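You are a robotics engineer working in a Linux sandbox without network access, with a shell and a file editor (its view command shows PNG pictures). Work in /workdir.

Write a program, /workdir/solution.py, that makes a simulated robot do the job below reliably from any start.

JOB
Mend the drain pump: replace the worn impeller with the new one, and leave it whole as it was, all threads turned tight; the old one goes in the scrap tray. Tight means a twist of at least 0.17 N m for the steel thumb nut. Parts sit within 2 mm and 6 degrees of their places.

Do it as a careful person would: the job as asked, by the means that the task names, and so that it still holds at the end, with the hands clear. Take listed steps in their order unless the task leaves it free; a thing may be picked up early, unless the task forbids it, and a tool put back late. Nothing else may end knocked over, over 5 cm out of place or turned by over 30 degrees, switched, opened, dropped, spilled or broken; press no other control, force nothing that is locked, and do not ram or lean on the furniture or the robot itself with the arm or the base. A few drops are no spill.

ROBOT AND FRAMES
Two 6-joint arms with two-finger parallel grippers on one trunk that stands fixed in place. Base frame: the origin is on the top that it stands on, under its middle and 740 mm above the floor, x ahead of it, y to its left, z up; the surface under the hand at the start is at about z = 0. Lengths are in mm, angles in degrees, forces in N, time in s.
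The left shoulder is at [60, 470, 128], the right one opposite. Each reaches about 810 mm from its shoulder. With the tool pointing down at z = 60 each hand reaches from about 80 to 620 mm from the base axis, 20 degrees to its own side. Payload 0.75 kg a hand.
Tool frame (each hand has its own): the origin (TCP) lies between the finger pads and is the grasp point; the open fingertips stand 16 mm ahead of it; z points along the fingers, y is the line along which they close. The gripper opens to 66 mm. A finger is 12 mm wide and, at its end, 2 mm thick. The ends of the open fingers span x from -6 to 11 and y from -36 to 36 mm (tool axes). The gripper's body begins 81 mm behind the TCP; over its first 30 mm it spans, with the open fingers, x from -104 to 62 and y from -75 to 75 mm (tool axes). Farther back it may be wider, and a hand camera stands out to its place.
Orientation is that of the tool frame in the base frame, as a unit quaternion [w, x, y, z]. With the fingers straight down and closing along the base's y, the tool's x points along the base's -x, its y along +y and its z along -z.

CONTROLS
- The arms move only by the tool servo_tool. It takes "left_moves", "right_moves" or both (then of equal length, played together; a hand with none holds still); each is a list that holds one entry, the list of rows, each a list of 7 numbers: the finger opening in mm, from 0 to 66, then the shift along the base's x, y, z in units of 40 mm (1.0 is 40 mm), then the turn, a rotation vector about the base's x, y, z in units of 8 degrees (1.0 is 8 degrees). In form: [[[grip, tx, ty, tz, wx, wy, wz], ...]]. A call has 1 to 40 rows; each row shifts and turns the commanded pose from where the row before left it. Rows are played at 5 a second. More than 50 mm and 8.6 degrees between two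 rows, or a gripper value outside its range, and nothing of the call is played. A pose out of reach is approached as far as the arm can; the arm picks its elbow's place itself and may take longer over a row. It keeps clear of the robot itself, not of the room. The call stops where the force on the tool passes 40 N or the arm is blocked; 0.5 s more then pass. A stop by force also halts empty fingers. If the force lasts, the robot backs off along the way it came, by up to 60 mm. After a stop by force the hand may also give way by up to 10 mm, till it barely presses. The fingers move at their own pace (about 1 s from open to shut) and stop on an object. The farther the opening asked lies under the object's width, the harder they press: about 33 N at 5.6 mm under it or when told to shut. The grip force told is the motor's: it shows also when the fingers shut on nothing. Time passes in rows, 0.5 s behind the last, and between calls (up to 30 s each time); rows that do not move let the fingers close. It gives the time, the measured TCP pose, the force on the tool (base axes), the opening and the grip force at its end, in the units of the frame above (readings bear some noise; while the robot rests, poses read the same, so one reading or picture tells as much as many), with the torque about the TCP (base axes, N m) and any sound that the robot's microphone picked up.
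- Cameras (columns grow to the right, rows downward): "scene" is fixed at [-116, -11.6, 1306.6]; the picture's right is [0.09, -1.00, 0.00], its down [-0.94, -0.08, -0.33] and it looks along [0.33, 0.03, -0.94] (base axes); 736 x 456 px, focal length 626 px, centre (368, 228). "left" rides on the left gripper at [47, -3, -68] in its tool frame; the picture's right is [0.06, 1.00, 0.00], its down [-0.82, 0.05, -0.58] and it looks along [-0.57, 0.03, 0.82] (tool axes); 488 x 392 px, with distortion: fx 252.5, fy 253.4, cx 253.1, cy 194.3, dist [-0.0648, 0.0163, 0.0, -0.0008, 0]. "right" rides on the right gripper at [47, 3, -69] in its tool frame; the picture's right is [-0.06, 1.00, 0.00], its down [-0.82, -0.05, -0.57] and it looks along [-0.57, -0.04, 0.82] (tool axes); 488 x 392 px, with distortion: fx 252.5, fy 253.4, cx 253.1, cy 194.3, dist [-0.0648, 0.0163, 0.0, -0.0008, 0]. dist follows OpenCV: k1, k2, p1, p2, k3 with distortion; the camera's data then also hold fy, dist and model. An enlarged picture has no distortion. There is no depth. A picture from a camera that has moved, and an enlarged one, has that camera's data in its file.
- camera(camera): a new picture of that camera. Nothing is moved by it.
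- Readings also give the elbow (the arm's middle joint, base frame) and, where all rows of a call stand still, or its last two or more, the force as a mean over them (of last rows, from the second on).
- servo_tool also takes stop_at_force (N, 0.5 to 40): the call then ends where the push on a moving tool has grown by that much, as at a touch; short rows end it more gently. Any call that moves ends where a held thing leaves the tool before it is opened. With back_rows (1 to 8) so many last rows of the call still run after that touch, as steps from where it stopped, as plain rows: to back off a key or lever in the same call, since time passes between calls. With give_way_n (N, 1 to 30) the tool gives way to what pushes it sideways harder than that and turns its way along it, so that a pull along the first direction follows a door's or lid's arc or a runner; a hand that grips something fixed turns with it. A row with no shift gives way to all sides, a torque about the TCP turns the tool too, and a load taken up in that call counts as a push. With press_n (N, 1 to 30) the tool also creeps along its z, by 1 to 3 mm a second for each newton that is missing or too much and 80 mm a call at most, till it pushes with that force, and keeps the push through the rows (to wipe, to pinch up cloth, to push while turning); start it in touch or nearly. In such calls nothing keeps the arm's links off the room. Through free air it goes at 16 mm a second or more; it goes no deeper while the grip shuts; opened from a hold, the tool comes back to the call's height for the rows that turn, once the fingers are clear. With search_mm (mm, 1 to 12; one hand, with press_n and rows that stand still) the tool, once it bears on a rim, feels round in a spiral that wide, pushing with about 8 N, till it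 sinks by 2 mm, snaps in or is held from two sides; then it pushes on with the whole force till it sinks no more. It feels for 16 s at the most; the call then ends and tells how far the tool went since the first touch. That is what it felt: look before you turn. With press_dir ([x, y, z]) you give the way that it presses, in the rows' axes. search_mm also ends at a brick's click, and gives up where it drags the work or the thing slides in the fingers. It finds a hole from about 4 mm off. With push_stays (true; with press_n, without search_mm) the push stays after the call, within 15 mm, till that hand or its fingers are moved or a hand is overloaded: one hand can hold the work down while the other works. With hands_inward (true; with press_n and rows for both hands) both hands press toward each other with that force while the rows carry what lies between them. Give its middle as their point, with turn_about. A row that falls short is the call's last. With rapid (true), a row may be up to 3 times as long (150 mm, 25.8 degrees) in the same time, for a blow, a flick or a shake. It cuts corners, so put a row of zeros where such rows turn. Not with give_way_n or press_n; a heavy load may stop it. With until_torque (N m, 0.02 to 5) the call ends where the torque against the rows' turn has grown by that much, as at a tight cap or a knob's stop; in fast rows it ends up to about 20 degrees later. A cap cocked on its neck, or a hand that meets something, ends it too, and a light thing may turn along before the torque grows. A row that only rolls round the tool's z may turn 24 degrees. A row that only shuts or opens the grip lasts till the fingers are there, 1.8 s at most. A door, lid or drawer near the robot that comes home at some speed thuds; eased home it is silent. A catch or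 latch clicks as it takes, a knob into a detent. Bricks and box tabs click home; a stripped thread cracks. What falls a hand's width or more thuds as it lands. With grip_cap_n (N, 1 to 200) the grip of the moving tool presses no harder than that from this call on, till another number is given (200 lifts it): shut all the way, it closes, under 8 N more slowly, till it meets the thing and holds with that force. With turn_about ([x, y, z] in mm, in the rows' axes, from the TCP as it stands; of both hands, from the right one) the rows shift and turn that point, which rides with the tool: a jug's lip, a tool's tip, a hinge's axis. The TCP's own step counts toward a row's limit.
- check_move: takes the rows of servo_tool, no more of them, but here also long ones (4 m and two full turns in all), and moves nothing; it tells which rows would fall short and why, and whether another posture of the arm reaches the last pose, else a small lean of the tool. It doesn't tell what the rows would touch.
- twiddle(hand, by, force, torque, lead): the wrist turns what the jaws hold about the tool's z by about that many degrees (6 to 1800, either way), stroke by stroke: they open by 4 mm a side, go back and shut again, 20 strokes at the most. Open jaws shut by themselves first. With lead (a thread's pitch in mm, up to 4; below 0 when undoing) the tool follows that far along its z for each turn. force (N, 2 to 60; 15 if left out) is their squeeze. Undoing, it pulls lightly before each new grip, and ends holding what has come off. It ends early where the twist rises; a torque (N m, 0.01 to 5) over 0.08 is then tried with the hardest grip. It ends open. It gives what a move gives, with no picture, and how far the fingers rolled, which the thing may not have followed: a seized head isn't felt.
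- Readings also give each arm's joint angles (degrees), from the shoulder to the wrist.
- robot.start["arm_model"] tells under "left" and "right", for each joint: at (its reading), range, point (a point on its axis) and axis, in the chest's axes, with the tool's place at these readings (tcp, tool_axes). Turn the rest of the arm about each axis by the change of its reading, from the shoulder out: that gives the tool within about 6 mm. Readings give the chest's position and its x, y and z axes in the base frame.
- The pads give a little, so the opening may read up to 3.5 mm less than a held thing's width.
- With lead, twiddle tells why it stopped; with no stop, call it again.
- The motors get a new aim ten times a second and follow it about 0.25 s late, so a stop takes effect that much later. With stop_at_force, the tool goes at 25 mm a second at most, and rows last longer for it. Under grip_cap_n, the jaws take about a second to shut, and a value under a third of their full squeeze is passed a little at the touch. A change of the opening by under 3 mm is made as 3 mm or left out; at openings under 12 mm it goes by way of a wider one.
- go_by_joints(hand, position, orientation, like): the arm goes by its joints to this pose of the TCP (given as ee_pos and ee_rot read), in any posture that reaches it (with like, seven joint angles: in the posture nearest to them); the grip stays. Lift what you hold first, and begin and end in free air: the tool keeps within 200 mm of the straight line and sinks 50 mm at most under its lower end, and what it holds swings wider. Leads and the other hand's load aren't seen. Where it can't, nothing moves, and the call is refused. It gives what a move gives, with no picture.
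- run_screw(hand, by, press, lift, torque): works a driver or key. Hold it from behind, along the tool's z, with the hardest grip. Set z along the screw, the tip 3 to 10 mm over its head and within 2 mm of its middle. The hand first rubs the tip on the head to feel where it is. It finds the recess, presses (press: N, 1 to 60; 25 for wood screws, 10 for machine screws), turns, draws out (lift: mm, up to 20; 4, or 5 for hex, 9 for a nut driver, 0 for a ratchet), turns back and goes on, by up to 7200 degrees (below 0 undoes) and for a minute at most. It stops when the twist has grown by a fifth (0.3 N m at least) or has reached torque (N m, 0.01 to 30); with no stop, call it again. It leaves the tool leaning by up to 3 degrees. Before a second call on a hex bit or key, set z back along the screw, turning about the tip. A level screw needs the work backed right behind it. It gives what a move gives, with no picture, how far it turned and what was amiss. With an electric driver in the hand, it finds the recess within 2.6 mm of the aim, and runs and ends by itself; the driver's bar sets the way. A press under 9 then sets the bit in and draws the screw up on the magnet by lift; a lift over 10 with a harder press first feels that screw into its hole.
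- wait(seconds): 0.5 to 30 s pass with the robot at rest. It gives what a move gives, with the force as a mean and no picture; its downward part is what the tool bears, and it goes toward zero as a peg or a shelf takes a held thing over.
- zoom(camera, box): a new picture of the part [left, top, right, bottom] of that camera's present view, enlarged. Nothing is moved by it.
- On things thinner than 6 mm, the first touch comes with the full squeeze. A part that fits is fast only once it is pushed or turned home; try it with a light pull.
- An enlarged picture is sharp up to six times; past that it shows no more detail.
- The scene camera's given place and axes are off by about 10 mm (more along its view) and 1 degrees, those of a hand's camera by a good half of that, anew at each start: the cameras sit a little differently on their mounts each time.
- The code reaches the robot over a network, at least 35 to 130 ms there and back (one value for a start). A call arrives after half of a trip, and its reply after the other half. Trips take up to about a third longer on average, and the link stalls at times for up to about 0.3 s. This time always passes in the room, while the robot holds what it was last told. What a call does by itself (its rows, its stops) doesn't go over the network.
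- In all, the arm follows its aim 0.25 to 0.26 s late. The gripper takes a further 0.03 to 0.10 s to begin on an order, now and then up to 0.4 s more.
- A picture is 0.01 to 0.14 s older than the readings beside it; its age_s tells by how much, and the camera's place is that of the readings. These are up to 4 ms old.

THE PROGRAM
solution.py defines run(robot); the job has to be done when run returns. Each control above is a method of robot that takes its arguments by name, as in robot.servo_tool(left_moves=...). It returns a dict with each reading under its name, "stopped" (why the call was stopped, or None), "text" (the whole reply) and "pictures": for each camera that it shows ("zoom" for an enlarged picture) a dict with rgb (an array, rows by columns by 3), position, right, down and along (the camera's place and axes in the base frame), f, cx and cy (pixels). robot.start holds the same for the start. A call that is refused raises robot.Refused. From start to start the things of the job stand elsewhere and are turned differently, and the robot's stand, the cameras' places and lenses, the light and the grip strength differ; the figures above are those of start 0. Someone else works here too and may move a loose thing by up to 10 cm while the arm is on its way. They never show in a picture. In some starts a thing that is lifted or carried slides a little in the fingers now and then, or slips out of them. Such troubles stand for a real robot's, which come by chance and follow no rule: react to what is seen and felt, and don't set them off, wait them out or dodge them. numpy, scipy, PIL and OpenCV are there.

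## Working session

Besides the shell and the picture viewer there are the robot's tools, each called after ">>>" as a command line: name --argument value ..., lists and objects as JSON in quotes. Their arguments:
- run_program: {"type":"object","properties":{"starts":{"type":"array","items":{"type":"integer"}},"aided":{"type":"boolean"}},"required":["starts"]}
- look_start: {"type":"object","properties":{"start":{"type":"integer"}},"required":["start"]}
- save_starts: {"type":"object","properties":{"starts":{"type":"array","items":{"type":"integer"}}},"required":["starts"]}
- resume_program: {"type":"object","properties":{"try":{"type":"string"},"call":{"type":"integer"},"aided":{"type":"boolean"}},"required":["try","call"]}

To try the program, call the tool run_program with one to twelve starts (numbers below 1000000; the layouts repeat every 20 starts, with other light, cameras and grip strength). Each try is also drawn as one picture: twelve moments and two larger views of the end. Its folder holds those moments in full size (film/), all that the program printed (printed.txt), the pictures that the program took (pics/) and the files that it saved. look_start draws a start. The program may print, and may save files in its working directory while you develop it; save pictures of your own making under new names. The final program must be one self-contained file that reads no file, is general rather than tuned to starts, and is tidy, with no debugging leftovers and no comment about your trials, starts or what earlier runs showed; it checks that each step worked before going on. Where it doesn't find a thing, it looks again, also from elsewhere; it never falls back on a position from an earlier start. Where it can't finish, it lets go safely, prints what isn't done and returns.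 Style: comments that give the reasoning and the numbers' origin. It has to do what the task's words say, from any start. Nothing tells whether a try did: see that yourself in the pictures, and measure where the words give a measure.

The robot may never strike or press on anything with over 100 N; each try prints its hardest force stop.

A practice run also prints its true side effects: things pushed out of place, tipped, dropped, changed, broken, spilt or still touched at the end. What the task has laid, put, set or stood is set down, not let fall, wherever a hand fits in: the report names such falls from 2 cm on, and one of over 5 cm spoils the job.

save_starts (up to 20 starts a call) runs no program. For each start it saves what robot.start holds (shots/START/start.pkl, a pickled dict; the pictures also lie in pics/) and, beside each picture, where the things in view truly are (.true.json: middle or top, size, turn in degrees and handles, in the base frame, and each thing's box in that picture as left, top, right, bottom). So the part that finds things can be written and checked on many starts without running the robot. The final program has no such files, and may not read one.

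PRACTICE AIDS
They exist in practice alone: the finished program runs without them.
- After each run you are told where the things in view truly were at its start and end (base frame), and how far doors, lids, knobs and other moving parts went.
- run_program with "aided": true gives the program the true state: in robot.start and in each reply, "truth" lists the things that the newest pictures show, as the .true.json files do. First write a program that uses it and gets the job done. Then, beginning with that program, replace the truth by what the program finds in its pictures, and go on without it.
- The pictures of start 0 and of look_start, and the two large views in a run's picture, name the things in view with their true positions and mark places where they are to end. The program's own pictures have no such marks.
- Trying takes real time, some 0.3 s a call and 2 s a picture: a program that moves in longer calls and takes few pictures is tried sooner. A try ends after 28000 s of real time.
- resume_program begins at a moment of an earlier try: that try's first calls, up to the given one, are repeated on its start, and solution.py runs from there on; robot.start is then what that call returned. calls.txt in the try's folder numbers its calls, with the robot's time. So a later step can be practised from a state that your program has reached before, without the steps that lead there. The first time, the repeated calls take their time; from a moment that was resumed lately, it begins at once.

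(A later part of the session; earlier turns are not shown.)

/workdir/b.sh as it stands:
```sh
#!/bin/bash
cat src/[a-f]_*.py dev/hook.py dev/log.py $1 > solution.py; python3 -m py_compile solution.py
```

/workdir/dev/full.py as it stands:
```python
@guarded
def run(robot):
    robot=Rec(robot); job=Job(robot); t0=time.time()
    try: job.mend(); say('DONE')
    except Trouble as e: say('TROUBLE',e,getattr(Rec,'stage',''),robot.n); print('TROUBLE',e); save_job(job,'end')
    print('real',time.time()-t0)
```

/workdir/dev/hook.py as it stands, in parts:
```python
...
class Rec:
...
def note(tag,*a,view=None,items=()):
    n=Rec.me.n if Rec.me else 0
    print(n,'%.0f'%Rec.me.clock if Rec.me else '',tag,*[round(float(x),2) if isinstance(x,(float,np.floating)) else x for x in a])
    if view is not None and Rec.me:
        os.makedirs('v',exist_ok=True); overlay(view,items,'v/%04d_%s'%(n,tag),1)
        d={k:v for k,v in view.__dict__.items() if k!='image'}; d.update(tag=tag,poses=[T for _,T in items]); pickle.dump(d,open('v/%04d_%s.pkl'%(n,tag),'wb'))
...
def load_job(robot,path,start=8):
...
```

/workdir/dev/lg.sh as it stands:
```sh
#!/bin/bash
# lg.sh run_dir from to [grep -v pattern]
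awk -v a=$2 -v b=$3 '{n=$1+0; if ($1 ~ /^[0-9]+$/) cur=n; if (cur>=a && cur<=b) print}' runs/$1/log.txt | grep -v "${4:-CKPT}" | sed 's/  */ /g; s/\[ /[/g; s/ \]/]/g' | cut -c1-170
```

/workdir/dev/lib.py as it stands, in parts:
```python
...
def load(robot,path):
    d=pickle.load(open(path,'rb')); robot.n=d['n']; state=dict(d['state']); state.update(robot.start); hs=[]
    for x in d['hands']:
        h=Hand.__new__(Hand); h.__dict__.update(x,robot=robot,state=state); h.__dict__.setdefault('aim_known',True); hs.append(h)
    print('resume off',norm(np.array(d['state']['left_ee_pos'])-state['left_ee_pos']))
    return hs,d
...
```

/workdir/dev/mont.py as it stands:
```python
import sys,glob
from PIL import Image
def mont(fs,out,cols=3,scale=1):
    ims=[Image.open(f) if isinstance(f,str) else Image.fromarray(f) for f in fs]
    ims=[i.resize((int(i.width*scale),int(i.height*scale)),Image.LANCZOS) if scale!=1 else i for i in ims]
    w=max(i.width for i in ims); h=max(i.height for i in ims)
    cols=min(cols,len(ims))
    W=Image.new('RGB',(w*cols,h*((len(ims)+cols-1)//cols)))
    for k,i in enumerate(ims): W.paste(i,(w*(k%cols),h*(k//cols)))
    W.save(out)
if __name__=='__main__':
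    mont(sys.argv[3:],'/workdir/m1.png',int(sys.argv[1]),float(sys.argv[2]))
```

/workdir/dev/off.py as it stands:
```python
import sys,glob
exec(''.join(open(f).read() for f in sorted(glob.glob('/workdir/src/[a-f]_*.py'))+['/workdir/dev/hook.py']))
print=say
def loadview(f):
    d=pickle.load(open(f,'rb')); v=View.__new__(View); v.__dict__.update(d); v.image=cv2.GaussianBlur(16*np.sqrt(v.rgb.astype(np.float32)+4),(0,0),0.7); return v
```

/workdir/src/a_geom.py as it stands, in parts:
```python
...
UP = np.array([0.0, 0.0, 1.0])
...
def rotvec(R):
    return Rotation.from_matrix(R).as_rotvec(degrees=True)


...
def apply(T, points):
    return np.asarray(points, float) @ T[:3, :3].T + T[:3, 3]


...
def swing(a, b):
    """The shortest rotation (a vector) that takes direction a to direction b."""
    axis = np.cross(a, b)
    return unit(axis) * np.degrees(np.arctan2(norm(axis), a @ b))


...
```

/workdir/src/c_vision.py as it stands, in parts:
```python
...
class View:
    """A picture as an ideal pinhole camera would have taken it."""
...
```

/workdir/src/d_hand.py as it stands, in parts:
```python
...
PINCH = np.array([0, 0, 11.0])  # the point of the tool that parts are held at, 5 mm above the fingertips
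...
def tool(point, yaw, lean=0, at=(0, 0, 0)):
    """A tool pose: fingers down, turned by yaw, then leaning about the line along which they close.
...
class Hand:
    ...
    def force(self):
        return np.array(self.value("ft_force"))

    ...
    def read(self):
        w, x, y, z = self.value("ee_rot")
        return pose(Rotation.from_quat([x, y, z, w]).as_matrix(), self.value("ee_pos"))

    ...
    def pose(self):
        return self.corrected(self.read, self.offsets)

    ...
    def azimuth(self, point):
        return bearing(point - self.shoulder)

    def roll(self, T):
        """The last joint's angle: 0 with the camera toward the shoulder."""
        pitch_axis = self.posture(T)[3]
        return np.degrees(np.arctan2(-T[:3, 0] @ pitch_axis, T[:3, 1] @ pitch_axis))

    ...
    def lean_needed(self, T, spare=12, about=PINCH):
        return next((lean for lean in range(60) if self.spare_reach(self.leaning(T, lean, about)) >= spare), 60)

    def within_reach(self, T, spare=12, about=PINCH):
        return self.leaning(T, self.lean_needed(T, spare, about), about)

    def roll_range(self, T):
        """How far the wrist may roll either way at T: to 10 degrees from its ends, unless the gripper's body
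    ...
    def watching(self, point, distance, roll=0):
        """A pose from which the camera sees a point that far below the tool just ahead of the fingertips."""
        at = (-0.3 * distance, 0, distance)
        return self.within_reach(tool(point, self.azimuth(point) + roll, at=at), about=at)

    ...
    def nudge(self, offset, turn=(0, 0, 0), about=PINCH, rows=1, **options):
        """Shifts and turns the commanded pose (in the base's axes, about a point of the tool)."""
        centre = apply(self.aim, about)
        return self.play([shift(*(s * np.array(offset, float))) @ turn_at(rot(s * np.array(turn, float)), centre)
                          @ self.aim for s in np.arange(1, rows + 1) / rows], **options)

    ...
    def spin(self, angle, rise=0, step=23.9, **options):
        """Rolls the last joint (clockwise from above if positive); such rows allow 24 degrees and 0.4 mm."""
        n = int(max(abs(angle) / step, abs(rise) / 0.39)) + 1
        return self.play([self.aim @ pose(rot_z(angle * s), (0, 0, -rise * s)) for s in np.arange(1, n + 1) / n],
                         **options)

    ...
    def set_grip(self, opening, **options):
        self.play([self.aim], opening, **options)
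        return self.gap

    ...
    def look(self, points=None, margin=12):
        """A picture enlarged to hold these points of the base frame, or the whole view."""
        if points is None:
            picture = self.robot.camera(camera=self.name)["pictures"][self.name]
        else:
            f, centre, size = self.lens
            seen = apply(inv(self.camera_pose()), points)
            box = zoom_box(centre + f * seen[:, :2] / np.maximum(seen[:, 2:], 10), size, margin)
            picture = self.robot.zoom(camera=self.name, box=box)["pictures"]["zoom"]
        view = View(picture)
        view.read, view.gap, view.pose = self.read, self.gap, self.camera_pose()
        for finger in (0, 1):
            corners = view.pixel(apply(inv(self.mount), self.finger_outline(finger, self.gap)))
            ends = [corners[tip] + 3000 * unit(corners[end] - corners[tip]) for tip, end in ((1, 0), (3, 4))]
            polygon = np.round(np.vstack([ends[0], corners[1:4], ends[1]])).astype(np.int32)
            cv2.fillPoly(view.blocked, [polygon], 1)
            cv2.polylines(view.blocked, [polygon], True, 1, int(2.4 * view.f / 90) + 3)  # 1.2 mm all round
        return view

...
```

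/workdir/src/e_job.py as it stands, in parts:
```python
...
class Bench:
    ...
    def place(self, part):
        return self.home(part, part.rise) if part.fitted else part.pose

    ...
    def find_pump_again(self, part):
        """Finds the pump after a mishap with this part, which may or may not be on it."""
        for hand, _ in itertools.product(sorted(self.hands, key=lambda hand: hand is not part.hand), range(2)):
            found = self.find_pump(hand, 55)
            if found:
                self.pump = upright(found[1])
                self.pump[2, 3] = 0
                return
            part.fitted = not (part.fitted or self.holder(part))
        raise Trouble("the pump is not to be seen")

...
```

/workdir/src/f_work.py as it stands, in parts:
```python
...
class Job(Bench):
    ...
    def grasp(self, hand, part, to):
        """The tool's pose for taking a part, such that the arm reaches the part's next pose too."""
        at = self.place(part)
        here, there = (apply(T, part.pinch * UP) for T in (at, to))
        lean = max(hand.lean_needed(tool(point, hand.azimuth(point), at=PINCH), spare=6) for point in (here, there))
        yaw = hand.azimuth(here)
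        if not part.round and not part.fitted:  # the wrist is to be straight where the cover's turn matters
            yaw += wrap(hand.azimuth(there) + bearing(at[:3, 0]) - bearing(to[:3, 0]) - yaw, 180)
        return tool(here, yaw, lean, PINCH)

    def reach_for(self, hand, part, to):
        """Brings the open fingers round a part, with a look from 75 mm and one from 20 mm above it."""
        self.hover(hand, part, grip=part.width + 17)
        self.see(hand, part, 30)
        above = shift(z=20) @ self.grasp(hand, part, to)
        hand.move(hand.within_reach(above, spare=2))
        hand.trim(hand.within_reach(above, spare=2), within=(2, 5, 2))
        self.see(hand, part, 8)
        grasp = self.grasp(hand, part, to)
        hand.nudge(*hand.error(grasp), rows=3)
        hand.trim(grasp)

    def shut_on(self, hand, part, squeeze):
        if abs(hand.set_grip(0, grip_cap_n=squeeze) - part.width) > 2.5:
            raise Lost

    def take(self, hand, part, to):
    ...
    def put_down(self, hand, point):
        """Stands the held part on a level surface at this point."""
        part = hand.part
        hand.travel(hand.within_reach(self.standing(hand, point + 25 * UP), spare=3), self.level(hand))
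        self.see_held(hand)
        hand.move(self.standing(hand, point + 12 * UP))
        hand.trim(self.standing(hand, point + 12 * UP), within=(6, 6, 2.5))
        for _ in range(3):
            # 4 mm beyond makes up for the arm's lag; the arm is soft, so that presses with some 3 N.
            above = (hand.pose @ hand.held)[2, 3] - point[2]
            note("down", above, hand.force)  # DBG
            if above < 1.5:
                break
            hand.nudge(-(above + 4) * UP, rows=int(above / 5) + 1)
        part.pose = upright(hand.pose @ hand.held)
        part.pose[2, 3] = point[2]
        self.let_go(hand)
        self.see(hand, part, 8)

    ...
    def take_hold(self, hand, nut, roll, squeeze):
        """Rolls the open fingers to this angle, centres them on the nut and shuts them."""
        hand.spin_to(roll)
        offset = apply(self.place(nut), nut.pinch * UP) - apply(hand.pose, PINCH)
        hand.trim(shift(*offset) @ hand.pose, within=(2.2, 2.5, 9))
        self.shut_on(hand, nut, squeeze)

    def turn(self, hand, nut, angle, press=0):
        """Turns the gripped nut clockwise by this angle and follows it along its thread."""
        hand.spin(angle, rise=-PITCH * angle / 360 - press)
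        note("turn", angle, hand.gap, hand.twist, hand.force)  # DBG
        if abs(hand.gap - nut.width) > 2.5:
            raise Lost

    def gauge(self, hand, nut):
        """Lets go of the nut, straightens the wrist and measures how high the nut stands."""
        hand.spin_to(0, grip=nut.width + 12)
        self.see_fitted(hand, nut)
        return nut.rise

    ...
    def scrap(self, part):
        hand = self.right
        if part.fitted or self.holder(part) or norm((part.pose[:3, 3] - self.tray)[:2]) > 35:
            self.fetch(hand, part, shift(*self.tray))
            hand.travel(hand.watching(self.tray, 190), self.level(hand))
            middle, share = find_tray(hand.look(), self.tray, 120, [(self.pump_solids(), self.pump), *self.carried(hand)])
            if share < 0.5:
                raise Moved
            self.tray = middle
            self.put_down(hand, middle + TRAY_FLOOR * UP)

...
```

```bash
cd /workdir && cat > dev/t5.py <<'EOF'
exec(open('/workdir/dev/off.py').read())
for run,name in (('028_start15','left'),('028_start3','left')):
    fs=sorted(glob.glob('/workdir/runs/%s/v/*pump.pkl'%run))[:14]
    G=None
    for f in fs:
        v=loadview(f); M=inv(v.read)@v.given
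        if G is None: G=M
        D=v.given@inv(G); print(f[-13:],v.read[:3,3],D[:3,3]-v.read[:3,3],rotvec(D[:3,:3]@v.read[:3,:3].T), norm((v.read[:3,3]-[60,470,0])[:2]).round())
EOF
python3 dev/t5.py; python3 dev/mont.py 3 1.3 runs/028_start3/v/0254_tray.jpg runs/028_start15/v/0049_pump.jpg runs/028_start15/v/0081_pump.jpg
```

```text
0046_pump.pkl [409.   40.4 169.9] [-0. -0.  0.] [-0. -0.  0.] 553.0
0049_pump.pkl [425.9  13.4 139.4] [-0.16  0.31 -1.03] [-0.02  0.04  0.02] 585.0
0072_pump.pkl [406.8  39.2 177.2] [ 0.34  0.01 -0.1 ] [-0.02  0.08  0.05] 553.0
0074_pump.pkl [406.6  39.  180.3] [0.02 0.14 0.17] [0.03 0.1  0.13] 553.0
0081_pump.pkl [425.   14.9 133.9] [-0.63  1.1  -2.08] [0.43 0.39 0.04] 583.0
0104_pump.pkl [418.9  35.6 175.6] [ 0.32  0.05 -0.15] [-0.06  0.07  0.05] 563.0
0106_pump.pkl [419.5  34.4 179.6] [ 0.14  0.05 -0.22] [-0.03 -0.01  0.03] 565.0
0110_pump.pkl [436.4   9.5 136.6] [0.4  0.08 0.38] [-0.12  0.07 -0.02] 595.0
0120_pump.pkl [437.7   6.3 121.5] [ 0.09  0.34 -0.19] [ 0.   -0.06 -0.31] 598.0
0125_pump.pkl [437.5   6.9 121.5] [ 0.32  0.03 -0.39] [ 0.06  0.11 -0.3 ] 597.0
0148_pump.pkl [420.4  35.8 172.3] [0.   0.05 0.28] [-0.1   0.05  0.03] 564.0
0150_pump.pkl [421.   33.9 169.9] [ 0.12 -0.11  0.14] [-0.08  0.02  0.04] 566.0
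0158_pump.pkl [437.3  10.  148.8] [ 0.33 -0.04  0.08] [0.02 0.09 0.07] 595.0
0188_pump.pkl [416.   34.8 176.9] [ 0.4  -0.31 -0.25] [-0.06 -0.02  0.05] 562.0
0046_pump.pkl [331.2 176.4 176. ] [ 0.  0. -0.] [-0. -0. -0.] 400.0
0050_pump.pkl [348.6 157.6 137.3] [ 0.07 -0.11 -0.01] [-0.1   0.06 -0.03] 425.0
0057_pump.pkl [347.9 157.3 116.3] [-0.56  0.1  -0.26] [-0.04  0.13 -0.22] 425.0
0066_pump.pkl [348.3 157.7 122. ] [ 0.1  -0.28 -0.29] [-0.09  0.07 -0.28] 425.0
0072_pump.pkl [348.7 157.3 123.1] [ 0.02 -0.17  0.11] [ 0.03  0.07 -0.25] 426.0
0078_pump.pkl [349.  157.3 123.6] [-0.34 -0.23 -0.19] [-0.12  0.14 -0.15] 426.0
0083_pump.pkl [349.1 156.9 124.3] [-0.21  0.04 -0.05] [-0.07  0.09 -0.29] 426.0
0088_pump.pkl [348.3 157.5 125.3] [-0.26 -0.23  0.1 ] [-0.12  0.07 -0.25] 425.0
0093_pump.pkl [348.8 157.3 126.5] [-0.25 -0.2  -0.3 ] [-0.04  0.01 -0.25] 426.0
0096_pump.pkl [335.4 172.7 187. ] [-0.43  0.29 -0.22] [ 0.    0.04 -0.07] 405.0
0099_pump.pkl [348.6 158.4 146.6] [-0.16 -0.05  0.06] [-0.11 -0.01 -0.04] 425.0
0112_pump.pkl [286.2  72.6 177.7] [-0.11  0.24 -0.07] [-0.03  0.07 -0.02] 457.0
0116_pump.pkl [298.2  48.7 137.9] [-0.17  0.13 -0.12] [-0.06  0.15  0.03] 484.0
0123_pump.pkl [297.   47.3 117.5] [-0.71  0.17 -0.16] [-0.04  0.11 -0.12] 485.0
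```

View /workdir/m1.png

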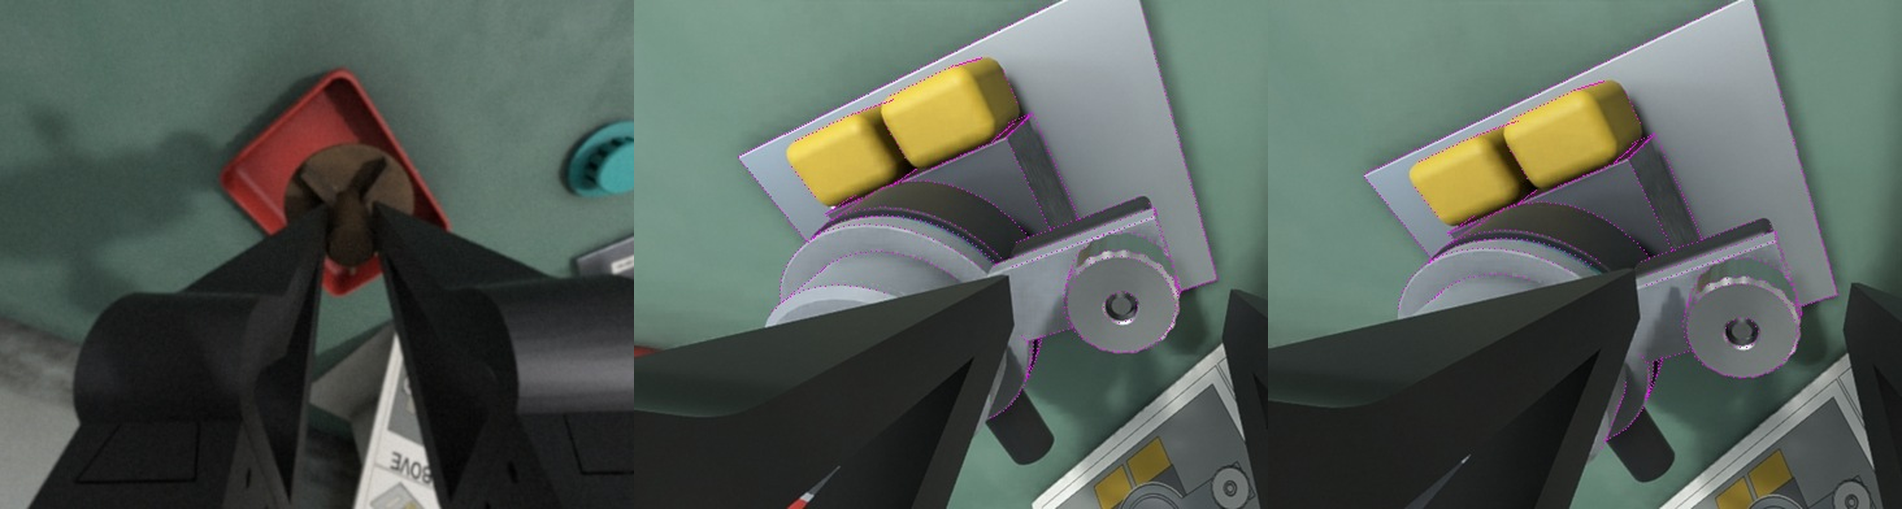

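```bash
cd /workdir && dev/lg.sh 028_start14 44 400 'CKPT\|tray' | awk '/ pump /{split($0,a,"["); split(a[2],b," "); if (b[1]^2+b[2]^2<4) next} /fitted/{next} /trim [123] /{next} /turn/{next} {print}' | cut -c1-130; ls runs/028_start14/v | tail -22 | grep jpg | tr '\n' ' '
```

```text
44 75 loose new impeller 0.86 [365.74 309.56 5.78] [-13.36 -21.06 1.78]
=== STAGE 1 set_aside thumb nut 44 75
67 102 trim 5 [2.18 -1.21 2.8] [-0.38 -0.32 0.42]
98 158 trim 5 [1.54 -0.39 2.55] [-0.19 0.1 0.69]
117 186 held 0.71 [-0.11 0.15 10.61] [-0.21 -0.42 0.]
119 188 held 0.71 [-0.08 0.11 10.57] [0. -0.4 0.]
120 189 down 10.1 [-0.8 1.4 0.9]
121 190 down -0.43 [1.5 -3. 8.1]
124 193 loose thumb nut 0.69 [393.5 18.95 -0.22] [-0.46 0.74 -0.22]
=== STAGE 2 set_aside thumb nut 124 193
136 204 trim 5 [-0.39 -0.12 -1.15] [-0.7 0.03 -0.5]
147 218 trim 5 [1.26 0. 1.58] [0.01 0.01 0.29]
174 261 pump 0.79 [-2.07 1.47 -0.22] [-0.04 0.07 -1.82]
181 271 pump 0.82 [-2.43 2.13 -0.14] [0.01 -0.07 -2.3]
188 282 pump 0.83 [-2.66 2.25 0.25] [-0.18 -0.03 -2.41]
194 288 trim 5 [-0.26 0.42 0.22] [-0. 0.01 0.54]
198 295 pump 0.83 [-2.53 2.27 -0.05] [0.09 -0.14 -2.45]
205 306 pump 0.83 [-2.13 2.06 0.1] [0.03 0.09 -1.81]
229 336 held 0.74 [-0.72 0.08 9.69] [0.12 -0.51 0.]
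231 340 held 0.75 [-0.87 0.15 9.98] [-0.03 -0.74 0.]
233 342 down 13.89 [1. -0.4 0.4]
234 343 down -1.09 [-1.7 1.2 9.]
237 346 loose thumb nut 0.73 [401.06 185.73 -0.57] [-0.3 0.54 -0.57]
=== STAGE 3 set_aside cover 237 346
249 357 trim 5 [0.1 -2. 0.09] [-0.84 -0.26 -0.27]
252 361 held 0.82 [-1.4 0.29 11.56] [0.09 -0.59 0.]
254 363 held 0.81 [-1.41 0.25 11.5] [0.07 -0.63 0.]
256 365 down 14.72 [-0.5 -0.5 0.7]
257 366 down -0.25 [-2.1 1.7 12.4]
260 369 loose cover 0.87 [192.46 121.62 0.09] [-0.15 0.71 0.09]
=== STAGE 4 set_aside strainer 260 369
271 380 held 0.84 [-0.78 0.17 6.38] [0.26 -5.21 0.]
273 383 held 0.91 [-0.86 0.14 6.52] [0.23 -5.25 0.]
274 384 down 15.49 [-0.3 -1.3 1.8]
275 385 down -1.19 [-0.2 0.1 6.8]
278 388 loose strainer 0.86 [358.74 104.68 -1.29] [-2.52 0.27 -1.29]
=== STAGE 5 scrap worn impeller 278 388
281 396 pump 0.85 [0.73 2.2 -0.3] [0.25 -0.28 0.13]
290 406 pull 2.21 [0.8 1.9 -0.1]
291 409 pull 4.81 [1. 1.9 -1.4]
292 412 pull 11.61 [0.5 0.5 -0.4]
293 415 pull 13.61 [0.6 0.2 -1.]
294 418 pull 16.71 [1. 4.3 0.1]
297 421 held 0.94 [-0.1 -0.14 12.43] [0.29 -1.55 0.]
MISHAP 299 Moved do>scrap
303 431 found 0.85 [220.16 31.62 30.24] [215.16 18.35 11.64] 168.8 0.8
311 442 plan [422. -260. 0.] [('thumb', 'left', None), ('thumb', 'left', None), ('cover', 'left', None), ('strai', 'left', None), 
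MISHAP 313 Moved do>scrap
317 451 found 0.91 [215.16 18.35 30.] [227.75 32.61 -8.18] -160.48 0.24
325 462 plan [422. -260. 0.] [('thumb', 'left', None), ('thumb', 'left', None), ('cover', 'left', None), ('strai', 'left', None), 
MISHAP 327 Moved do>scrap
331 471 found 0.98 [227.75 32.61 30.] [216.32 24.97 5.36] -163.73 2.46
339 482 plan [422. -260. 0.] [('thumb', 'left', None), ('thumb', 'left', None), ('cover', 'left', None), ('strai', 'left', None), 
 [340 servo_tool] heard: thud | stopped in row 7 (right hand): the held thing left the tool; the commanded pose is now the measure
MISHAP 340 Lost do>scrap>travel>move>play
346 493 found 0.85 [216.32 24.97 30.] [220.75 33.07 -0.57] -168.11 0.24
358 512 loose worn impeller 0.37 [351.03 -321.43 3.9] [-22.97 -7.43 -0.1]
360 513 loose worn impeller 0.24 [400.29 -295.42 3.96] [30.29 -29.42 -0.04]
362 515 loose worn impeller 0.49 [355.31 -323.49 0.06] [-12.04 27.02 0.06]
364 517 loose worn impeller 0.09 [461.72 -373.04 -0.1] [-15.68 17.78 -0.1]
366 520 loose worn impeller 0.56 [543.23 -119.56 0.65] [17.18 -16.09 0.65]
366 520 plan [422. -260. 0.] [('thumb', 'left', None), ('thumb', 'left', None), ('cover', 'left', None), ('strai', 'left', None), 
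369 530 loose worn impeller 0.35 [554.29 -95.18 0.84] [11.06 24.38 0.19]
MISHAP 369 Lost do>scrap>fetch>take>reach_for>see
374 540 found 0.86 [220.17 31.86 29.84] [220.62 31.96 -1.31] -168.22 0.16
386 559 loose worn impeller 0.56 [541.76 -113.24 -0.35] [-34.16 20.78 -0.35]
386 559 plan [422. -260. 0.] [('thumb', 'left', None), ('thumb', 'left', None), ('cover', 'left', None), ('strai', 'left', None), 
389 568 loose worn impeller 0.33 [544.79 -139.76 1.1] [3.04 -26.52 1.45]
MISHAP 389 Lost do>scrap>fetch>take>reach_for>see
TROUBLE the worn impeller keeps getting away
real 654.9077467918396
0366_loose.jpg 0369_loose.jpg 0374_found.jpg 0376_tray.jpg 0378_tray.jpg 0380_tray.jpg 0382_tray.jpg 0384_fitted.jpg 0384_pump.jpg 0386_loose.jpg 0389_loose.jpg 
```

```bash
cd /workdir && dev/lg.sh 028_start14 160 200 'CKPT\|tray' | cut -c1-130;  python3 dev/mont.py 3 1.2 runs/028_start14/v/0358_loose.jpg runs/028_start14/v/0366_loose.jpg runs/028_start14/v/0303_found.jpg
```

```text
161 242 pump 0.78 [-0.59 0. -0.06] [0.08 -0. -0.4]
161 242 fitted thumb nut 0.9 [0.03 -0.12 2.31] 0.32
164 245 trim 2 [0.3 0.84 1.8] [0.16 -0.04 0.27]
166 249 turn -220 22.9 -0.08 [-1.2 0.6 -0.7]
168 252 pump 0.78 [-0.81 0.93 0.3] [0.1 0.03 -0.97]
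168 252 fitted thumb nut 0.88 [-0.1 -0.06 2.88] 0.77
170 254 trim 1 [-0.72 0.87 2.38] [-0.2 -0.09 0.17]
172 259 turn -220 22.6 -0.05 [-0.9 2.2 -0.5]
174 261 pump 0.79 [-2.07 1.47 -0.22] [-0.04 0.07 -1.82]
174 261 fitted thumb nut 0.87 [-0.13 -0.06 3.48] 0.61
177 264 trim 2 [-1.62 1.35 2.09] [-0.04 -0.15 0.23]
179 269 turn -220 22.9 -0.07 [-1.5 3.5 0.5]
181 271 pump 0.82 [-2.43 2.13 -0.14] [0.01 -0.07 -2.3]
181 271 fitted thumb nut 0.86 [-0.07 -0.03 4.22] 0.49
184 275 trim 2 [-2.13 0.12 -0.92] [-0.03 0.12 0.67]
186 279 turn -220 22.9 -0.06 [-1.2 0.4 -0.6]
188 282 pump 0.83 [-2.66 2.25 0.25] [-0.18 -0.03 -2.41]
188 282 fitted thumb nut 0.91 [-0.14 -0.08 4.73] 0.46
194 288 trim 5 [-0.26 0.42 0.22] [-0. 0.01 0.54]
196 292 turn -220 22.9 -0.07 [0.4 0.7 -0.8]
198 295 pump 0.83 [-2.53 2.27 -0.05] [0.09 -0.14 -2.45]
198 295 fitted thumb nut 0.9 [-0.21 -0.01 5.29] 0.34
```

View /workdir/m1.png

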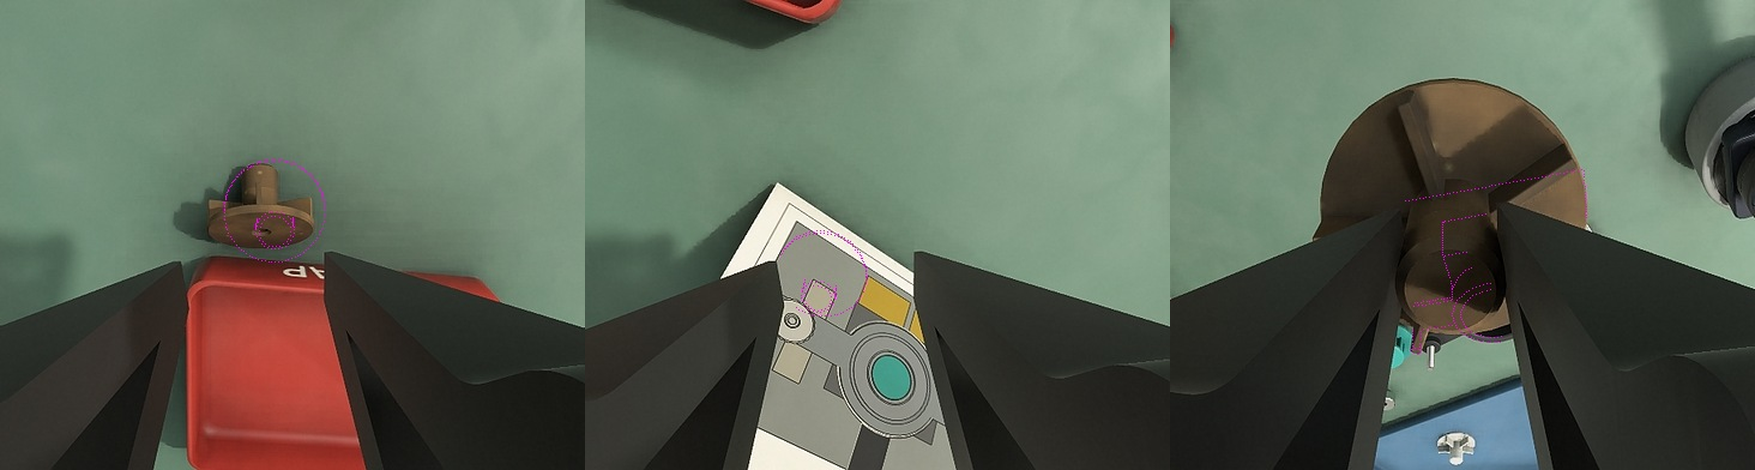

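```bash
cd /workdir && python3 - <<'EOF'
p='src/d_hand.py'; s=open(p).read()
s=s.replace('''        view = View(picture)
        view.read, view.gap''','''        view = View(picture)
        T = view.given @ inv(self.given_mount)  # a newer reading: the arm creeps on for a while after a move
        self.state[f"{self.name}_ee_pos"] = T[:3, 3]
        self.state[f"{self.name}_ee_rot"] = np.roll(Rotation.from_matrix(T[:3, :3]).as_quat(), 1)
        view.read, view.gap''')
open(p,'w').write(s)
p='src/f_work.py'; s=open(p).read()
s=s.replace("hand.lean_needed(tool(point, hand.azimuth(point), at=PINCH), spare=6)","hand.lean_needed(tool(point, hand.azimuth(point), at=PINCH))")
s=s.replace("hand.within_reach(above, spare=2)","hand.within_reach(above, spare=8)")
s=s.replace('''            # 4 mm beyond makes up for the arm's lag; the arm is soft, so that presses with some 3 N.
''','')
s=s.replace("hand.nudge(-(above + 4) * UP, rows=int(above / 5) + 1)","hand.nudge(-(above + 1) * UP, rows=int(above / 5) + 1)")
s=s.replace("if above < 1.5:\n","if above < 1.5 or hand.force[2] - free > 6:  # the readings' height is good to 1.5 mm\n")
s=s.replace('''within=(6, 6, 2.5))
''','''within=(6, 6, 2.5))
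        free = hand.force[2]
''')
s=s.replace("hand.watching(self.tray, 190)","hand.watching(self.tray, 130)").replace("if share < 0.5:","if share < 0.2:  # the fingers and the impeller hide half of it")
s=s.replace('''        if abs(hand.set_grip(0, grip_cap_n=squeeze) - part.width) > 2.5:
''','''        if abs(hand.set_grip(0, grip_cap_n=squeeze) - part.width) > 2.5:
            note("missed", hand.gap, view=hand.look())  # DBG
''')
open(p,'w').write(s)
EOF
cat > dev/e20.py <<'EOF'
@guarded
def run(robot):
    robot=Rec(robot); job,d=load_job(robot,'/workdir/runs/028_start14/ck_2.pkl',14)
    nut=job.nuts[1]; h=nut.hand
    job.reach_for(h,nut,job.place(nut)); low,high=h.roll_range(h.pose); print(low,high)
    def st(t): print(t,'roll %.0f'%h.roll(h.read),apply(h.pose,PINCH)-apply(job.place(nut),nut.pinch*UP),'lead',(h.aim-h.read)[:3,3],h.force,h.gap)
    for k in range(7):
        job.take_hold(h,nut,low,10 if k else 33); st('shut')
        if k>=4:
            for j in range(5): h.spin(-44,rise=0.12); st('  ')
        else: job.turn(h,nut,low-high); st('end')
        job.gauge(h,nut); st('open')
EOF
./b.sh dev/e20.py
```

```text
(no output)
```

>>> resume_program --try "028_start14" --call 124

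```text
start 14: the program ran to its end; ended at 280 s after 72 calls; force stops 0; side effects: none; picture: runs/029_start14/film.png
truly, at the start (base frame, mm): pump motor middle [235.0, 12.0, 56.0], turned -157.0 degrees; new impeller middle [368.0, 311.0, 18.0], turned -81.0 degrees; lint strainer middle [234.0, 15.0, 95.0], turned -157.0 degrees; pump cover middle [234.0, 15.0, 113.0], turned -157.0 degrees; steel thumb nut middle [289.0, 39.0, 103.0], turned -157.0 degrees; steel thumb nut middle [179.0, -8.0, 103.0], turned -157.0 degrees; scrap tray top [417.0, -258.0, 4.0], turned -72.0 degrees; scrap tray middle [417.0, -258.0, 18.0], turned -72.0 degrees; pump leaflet middle [610.0, 50.0, 133.0], turned -90.0 degrees; pump parts tray middle [348.0, 368.0, 8.0], turned -81.0 degrees
truly, at the end (base frame, mm): pump motor middle [235.0, 17.0, 56.0], turned -155.0 degrees; new impeller middle [368.0, 311.0, 18.0], turned -81.0 degrees; lint strainer middle [233.0, 20.0, 95.0], turned -155.0 degrees; pump cover middle [233.0, 20.0, 113.0], turned -155.0 degrees; steel thumb nut middle [395.0, 21.0, 9.0], turned -30.0 degrees; steel thumb nut middle [179.0, -6.0, 108.0], turned -68.0 degrees; scrap tray top [417.0, -258.0, 4.0], turned -72.0 degrees; scrap tray middle [417.0, -258.0, 18.0], turned -72.0 degrees; pump leaflet middle [610.0, 50.0, 133.0], turned -90.0 degrees; pump parts tray middle [348.0, 368.0, 8.0], turned -81.0 degrees
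```

```bash
cd /workdir && dev/lg.sh 029_start14 124 400 'CKPT\|fitted' | cut -c1-130
```

```text
126 196 pump 0.91 [0.52 -0.79 0.76] [-0.07 -0.18 0.67]
129 199 trim 2 [-1.15 -1.05 -2.59] [-1.6 -0.28 0.17]
130 199 pump 0.87 [-0.31 -0.04 0.09] [0.04 -0.07 -0.03]
135 204 trim 4 [-1.02 -0. -1.68] [-0.75 -0.06 -0.12]
-55 165
139 208 trim 3 [-0.56 0.65 2.49] [0.36 0.06 0.15]
shut roll -55 [-0.26 -0.13 -4.18] lead [-2.43 -3.52 14.49] [1.7 -5.6 1.9] 22.6
141 211 turn -220 22.6 -0.05 [-1.4 0.9 -8.6]
end roll 164 [-0.1 1.32 -3.4] lead [-2.68 -4.91 14.3] [-1.4 0.9 -8.6] 22.6
143 214 pump 0.8 [-0.5 0.26 0.21] [0.02 0.02 -0.38]
open roll 0 [0.65 -1.7 -2.45] lead [-2.65 -2.59 12.65] [1.2 -3.1 0.3] 34.4
146 217 trim 2 [0.48 -0.98 1.83] [-0.45 -0.1 0.28]
shut roll -55 [-0.38 0.58 -1.43] lead [-1.78 -4.81 14.98] [0.8 2.5 -1.3] 22.9
148 221 turn -220 22.9 -0.08 [0.2 1. -2.2]
end roll 164 [-0.3 1.07 -0.91] lead [-1.92 -5.3 15.09] [0.2 1. -2.2] 22.9
150 224 pump 0.82 [-0.06 -0.07 -0.07] [-0.01 0.04 -0.27]
open roll 0 [0.8 -1.47 0.56] lead [-2.72 -2.98 12.91] [0.6 -2.6 -0.1] 34.8
shut roll -55 [-0.59 0.17 1.04] lead [-1.42 -4.6 12.49] [0.4 -1.3 -0.2] 23.3
153 230 turn -220 23.3 -0.07 [-0.9 2.8 0.]
end roll 164 [-0.04 1.54 1.13] lead [-2.07 -5.89 13.] [-0.9 2.8 0.] 23.3
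155 232 pump 0.82 [-0.22 0.07 0.08] [-0. -0.02 0.11]
open roll 1 [0.47 -0.18 1.88] lead [-2.31 -4.19 11.61] [-1.3 1.5 -1.3] 35.1
shut roll -55 [-0.64 -0.29 1.96] lead [-1.17 -4.09 11.5] [0. -1.7 0.2] 23.3
158 238 turn -220 23.7 -0.07 [-0.5 3.2 -0.8]
end roll 164 [-0.3 2.14 2.45] lead [-1.72 -6.48 11.71] [-0.5 3.2 -0.8] 23.7
160 241 pump 0.81 [0.04 0.2 -0.13] [0.01 0.03 -0.22]
open roll 0 [0.46 -0.31 3.22] lead [-2.32 -4.49 10.35] [0.3 3.1 -1.5] 35.5
164 244 trim 3 [-0.34 0.86 2.16] [0.22 0.11 0.41]
shut roll -55 [-0.58 0.06 -4.26] lead [-1.75 -3.1 10.07] [0.8 -4.9 0.] 22.9
 roll -12 [-0.16 -0.02 -4.19] lead [-2.16 -3. 10.09] [1.9 -5.1 -0.3] 22.9
 roll 32 [0.04 0.05 -4.07] lead [-2.37 -3.1 10.11] [0.2 -0.4 -0.3] 22.9
 roll 76 [0.21 0.48 -3.97] lead [-2.58 -3.5 10.12] [1.1 -1.6 -0.1] 22.9
 roll 120 [0.1 0.79 -3.97] lead [-2.49 -3.79 10.24] [2. -2. 2.] 22.9
 roll 164 [-0.33 1. -3.85] lead [-2.09 -3.99 10.26] [-0.1 1.2 -0.2] 22.9
172 254 pump 0.85 [-0.39 -0.1 0.08] [0.05 -0.04 0.03]
open roll 0 [-0.05 1.2 -3.94] lead [-2. -4.04 9.76] [-0.3 1.8 -1.6] 35.1
177 258 trim 4 [-0.68 -0.73 -1.41] [-0.19 -0.1 0.54]
shut roll -55 [0.24 0.92 1.85] lead [-2.6 -5.42 10.49] [-0.3 4.5 0.9] 22.9
 roll -12 [0.03 1.16 2.03] lead [-2.41 -5.62 10.41] [-0.8 2.7 0.] 22.9
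 roll 32 [-0.27 0.95 2.14] lead [-2.12 -5.42 10.43] [-1.2 3.5 -0.1] 22.9
 roll 75 [-0.38 0.72 2.37] lead [-2.03 -5.22 10.35] [1. 3.9 -2.5] 22.9
 roll 120 [-0.2 0.41 2.59] lead [-2.24 -4.91 10.27] [1.3 -0.4 0.9] 22.9
 roll 163 [0.22 0.28 2.69] lead [-2.65 -4.81 10.29] [1.9 -2.4 0.1] 22.9
185 268 pump 0.78 [0.12 0.02 -0.1] [-0.09 0.01 -0.18]
open roll -0 [0.38 -1.86 4.91] lead [-2.77 -2.91 7.35] [-0.5 -0.8 -0.3] 34.8
188 271 trim 2 [-1.43 1.24 -0.31] [0.17 0.21 0.44]
shut roll -55 [-0.46 -0.01 -0.04] lead [-2.93 -3.41 6.32] [1. -3.2 4.1] 23.3
 roll -12 [-0. -0.32 -0.08] lead [-3.34 -3.11 6.44] [2. -2.6 1.7] 23.3
 roll 32 [0.78 -0.22 0.13] lead [-4.15 -3.21 6.36] [0.3 2.4 0.1] 23.3
 roll 76 [0.92 0.28 0.27] lead [-4.36 -3.7 6.38] [1.4 0.5 0.3] 23.3
 roll 120 [0.79 0.67 0.2] lead [-4.27 -4.1 6.6] [0.2 -1.6 3.7] 23.3
 roll 164 [0.12 0.9 0.3] lead [-3.58 -4.4 6.62] [0.8 -1.9 0.3] 23.3
196 280 pump 0.84 [0.01 -0.09 -0.04] [0.04 -0.01 0.12]
open roll -0 [0.91 -0.12 2.43] lead [-4.35 -3.17 3.95] [0.5 -1.8 -0.2] 35.1
```

```bash
cd /workdir && cat > dev/t6.py <<'EOF'
exec(open('/workdir/dev/off.py').read())
d=pickle.load(open('/workdir/runs/028_start14/ck_2.pkl','rb')); mount=d['hands'][0]['mount']; print(d['hands'][0]['pads'],d['hands'][0]['offsets'])
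for f in sorted(glob.glob('/workdir/runs/028_start14/v/*fitted.pkl')):
    n=int(f[-15:-11])
    if 130<n<225:
        v=loadview(f); T=v.pose@inv(mount); N=v.poses[0]
        print(n,'nut',N[:3,3],'pinch-nut',apply(T,PINCH)-apply(N,11*UP),'lean',swing(-UP,T[:3,2])[:2])
EOF
python3 dev/t6.py; sed -n '168,182p' runs/028_start14/calls.txt | tr '\n' ' '; python3 dev/mont.py 3 1.2 runs/028_start14/v/0168_fitted.jpg runs/028_start14/v/0181_fitted.jpg runs/028_start14/v/0198_fitted.jpg
```

```text
[[-0.28  0.1   0.04]
 [ 0.28 -0.1  -0.04]] [ 1.43  0.01  0.09 -4.12  0.21 -0.37]
141 nut [179.88 -10.39  96.07] pinch-nut [-0.33 -1.38  2.49] lean [ 0.33 -0.16]
151 nut [178.08  -8.44  96.57] pinch-nut [-0.09 -1.09  0.41] lean [ 0.57 -0.05]
156 nut [178.13  -8.51  97.14] pinch-nut [ 0.72 -0.05  2.04] lean [ 0.56 -0.04]
161 nut [177.32  -8.05  97.81] pinch-nut [ 0.65 -1.57  3.63] lean [ 0.44 -0.22]
168 nut [176.23  -6.2   98.66] pinch-nut [ 1.52 -1.96  0.49] lean [ 0.27 -0.25]
174 nut [173.45  -2.97  99.12] pinch-nut [ 3.42 -3.46 -1.38] lean [ 0.27 -0.26]
181 nut [170.12   1.36  99.65] pinch-nut [ 4.81 -4.83  0.73] lean [ 0.25 -0.51]
188 nut [166.71   6.06 100.45] pinch-nut [ 5.64 -3.61  2.38] lean [ 0.23 -0.35]
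198 nut [163.57  10.74 100.79] pinch-nut [ 1.61 -3.35  1.8 ] lean [ 0.41 -0.51]
205 nut [160.94  14.64 101.57] pinch-nut [ 2.76 -4.51  3.82] lean [ 0.1  -0.54]
212 nut [161.09  14.87 101.55] pinch-nut [ 0.6  -0.29  3.34] lean [ 0.12 -0.55]
219 nut [160.27  15.67 101.76] pinch-nut [ 1.04 -1.28  2.61] lean [-0.1  -0.66]
168 251.8 s zoom 169 253.4 s servo_tool 170 254.2 s servo_tool 171 256.1 s servo_tool 172 258.8 s servo_tool 173 261.2 s servo_tool 174 261.2 s zoom 175 262.8 s servo_tool 176 263.5 s servo_tool 177 264.3 s servo_tool 178 266.1 s servo_tool 179 268.7 s servo_tool 180 271.1 s servo_tool 181 271.1 s zoom 182 273.4 s servo_tool 
```

View /workdir/m1.png

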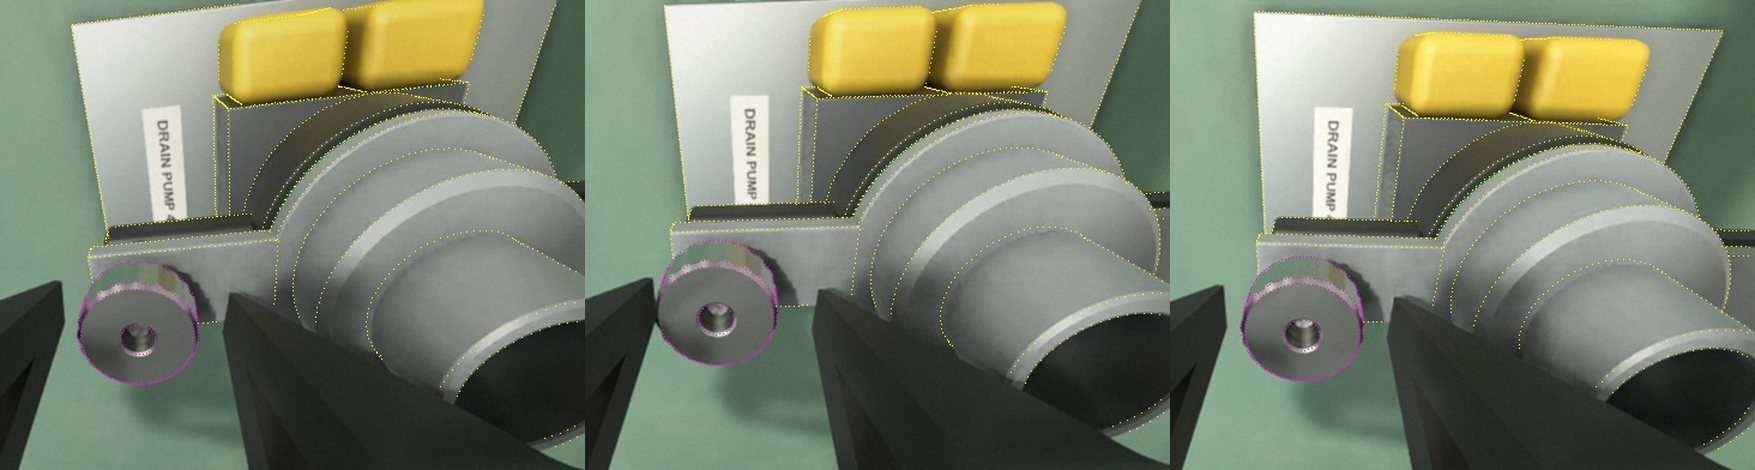

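```bash
cd /workdir && python3 - <<'EOF'
p='src/f_work.py'; s=open(p).read()
s=s.replace('''        """Rolls the open fingers to this angle, centres them on the nut and shuts them."""''','''        """Rolls the open fingers to this angle, centres them on the nut and shuts them. A light grip needs
        less centring, and a hand that is corrected at each stroke ends up chasing the pump over the mat."""''')
s=s.replace("within=(2.2, 2.5, 9))","within=(2, 2.5, 9) if squeeze > 10 else (3.5, 3, 9))")
open(p,'w').write(s)
p='src/e_job.py'; s=open(p).read()
s=s.replace("sorted(self.hands, key=lambda hand: hand is not part.hand), range(2))","[hand for hand in self.hands if not hand.part], range(2))")
open(p,'w').write(s)
EOF
./b.sh dev/full.py
```

```text
(no output)
```

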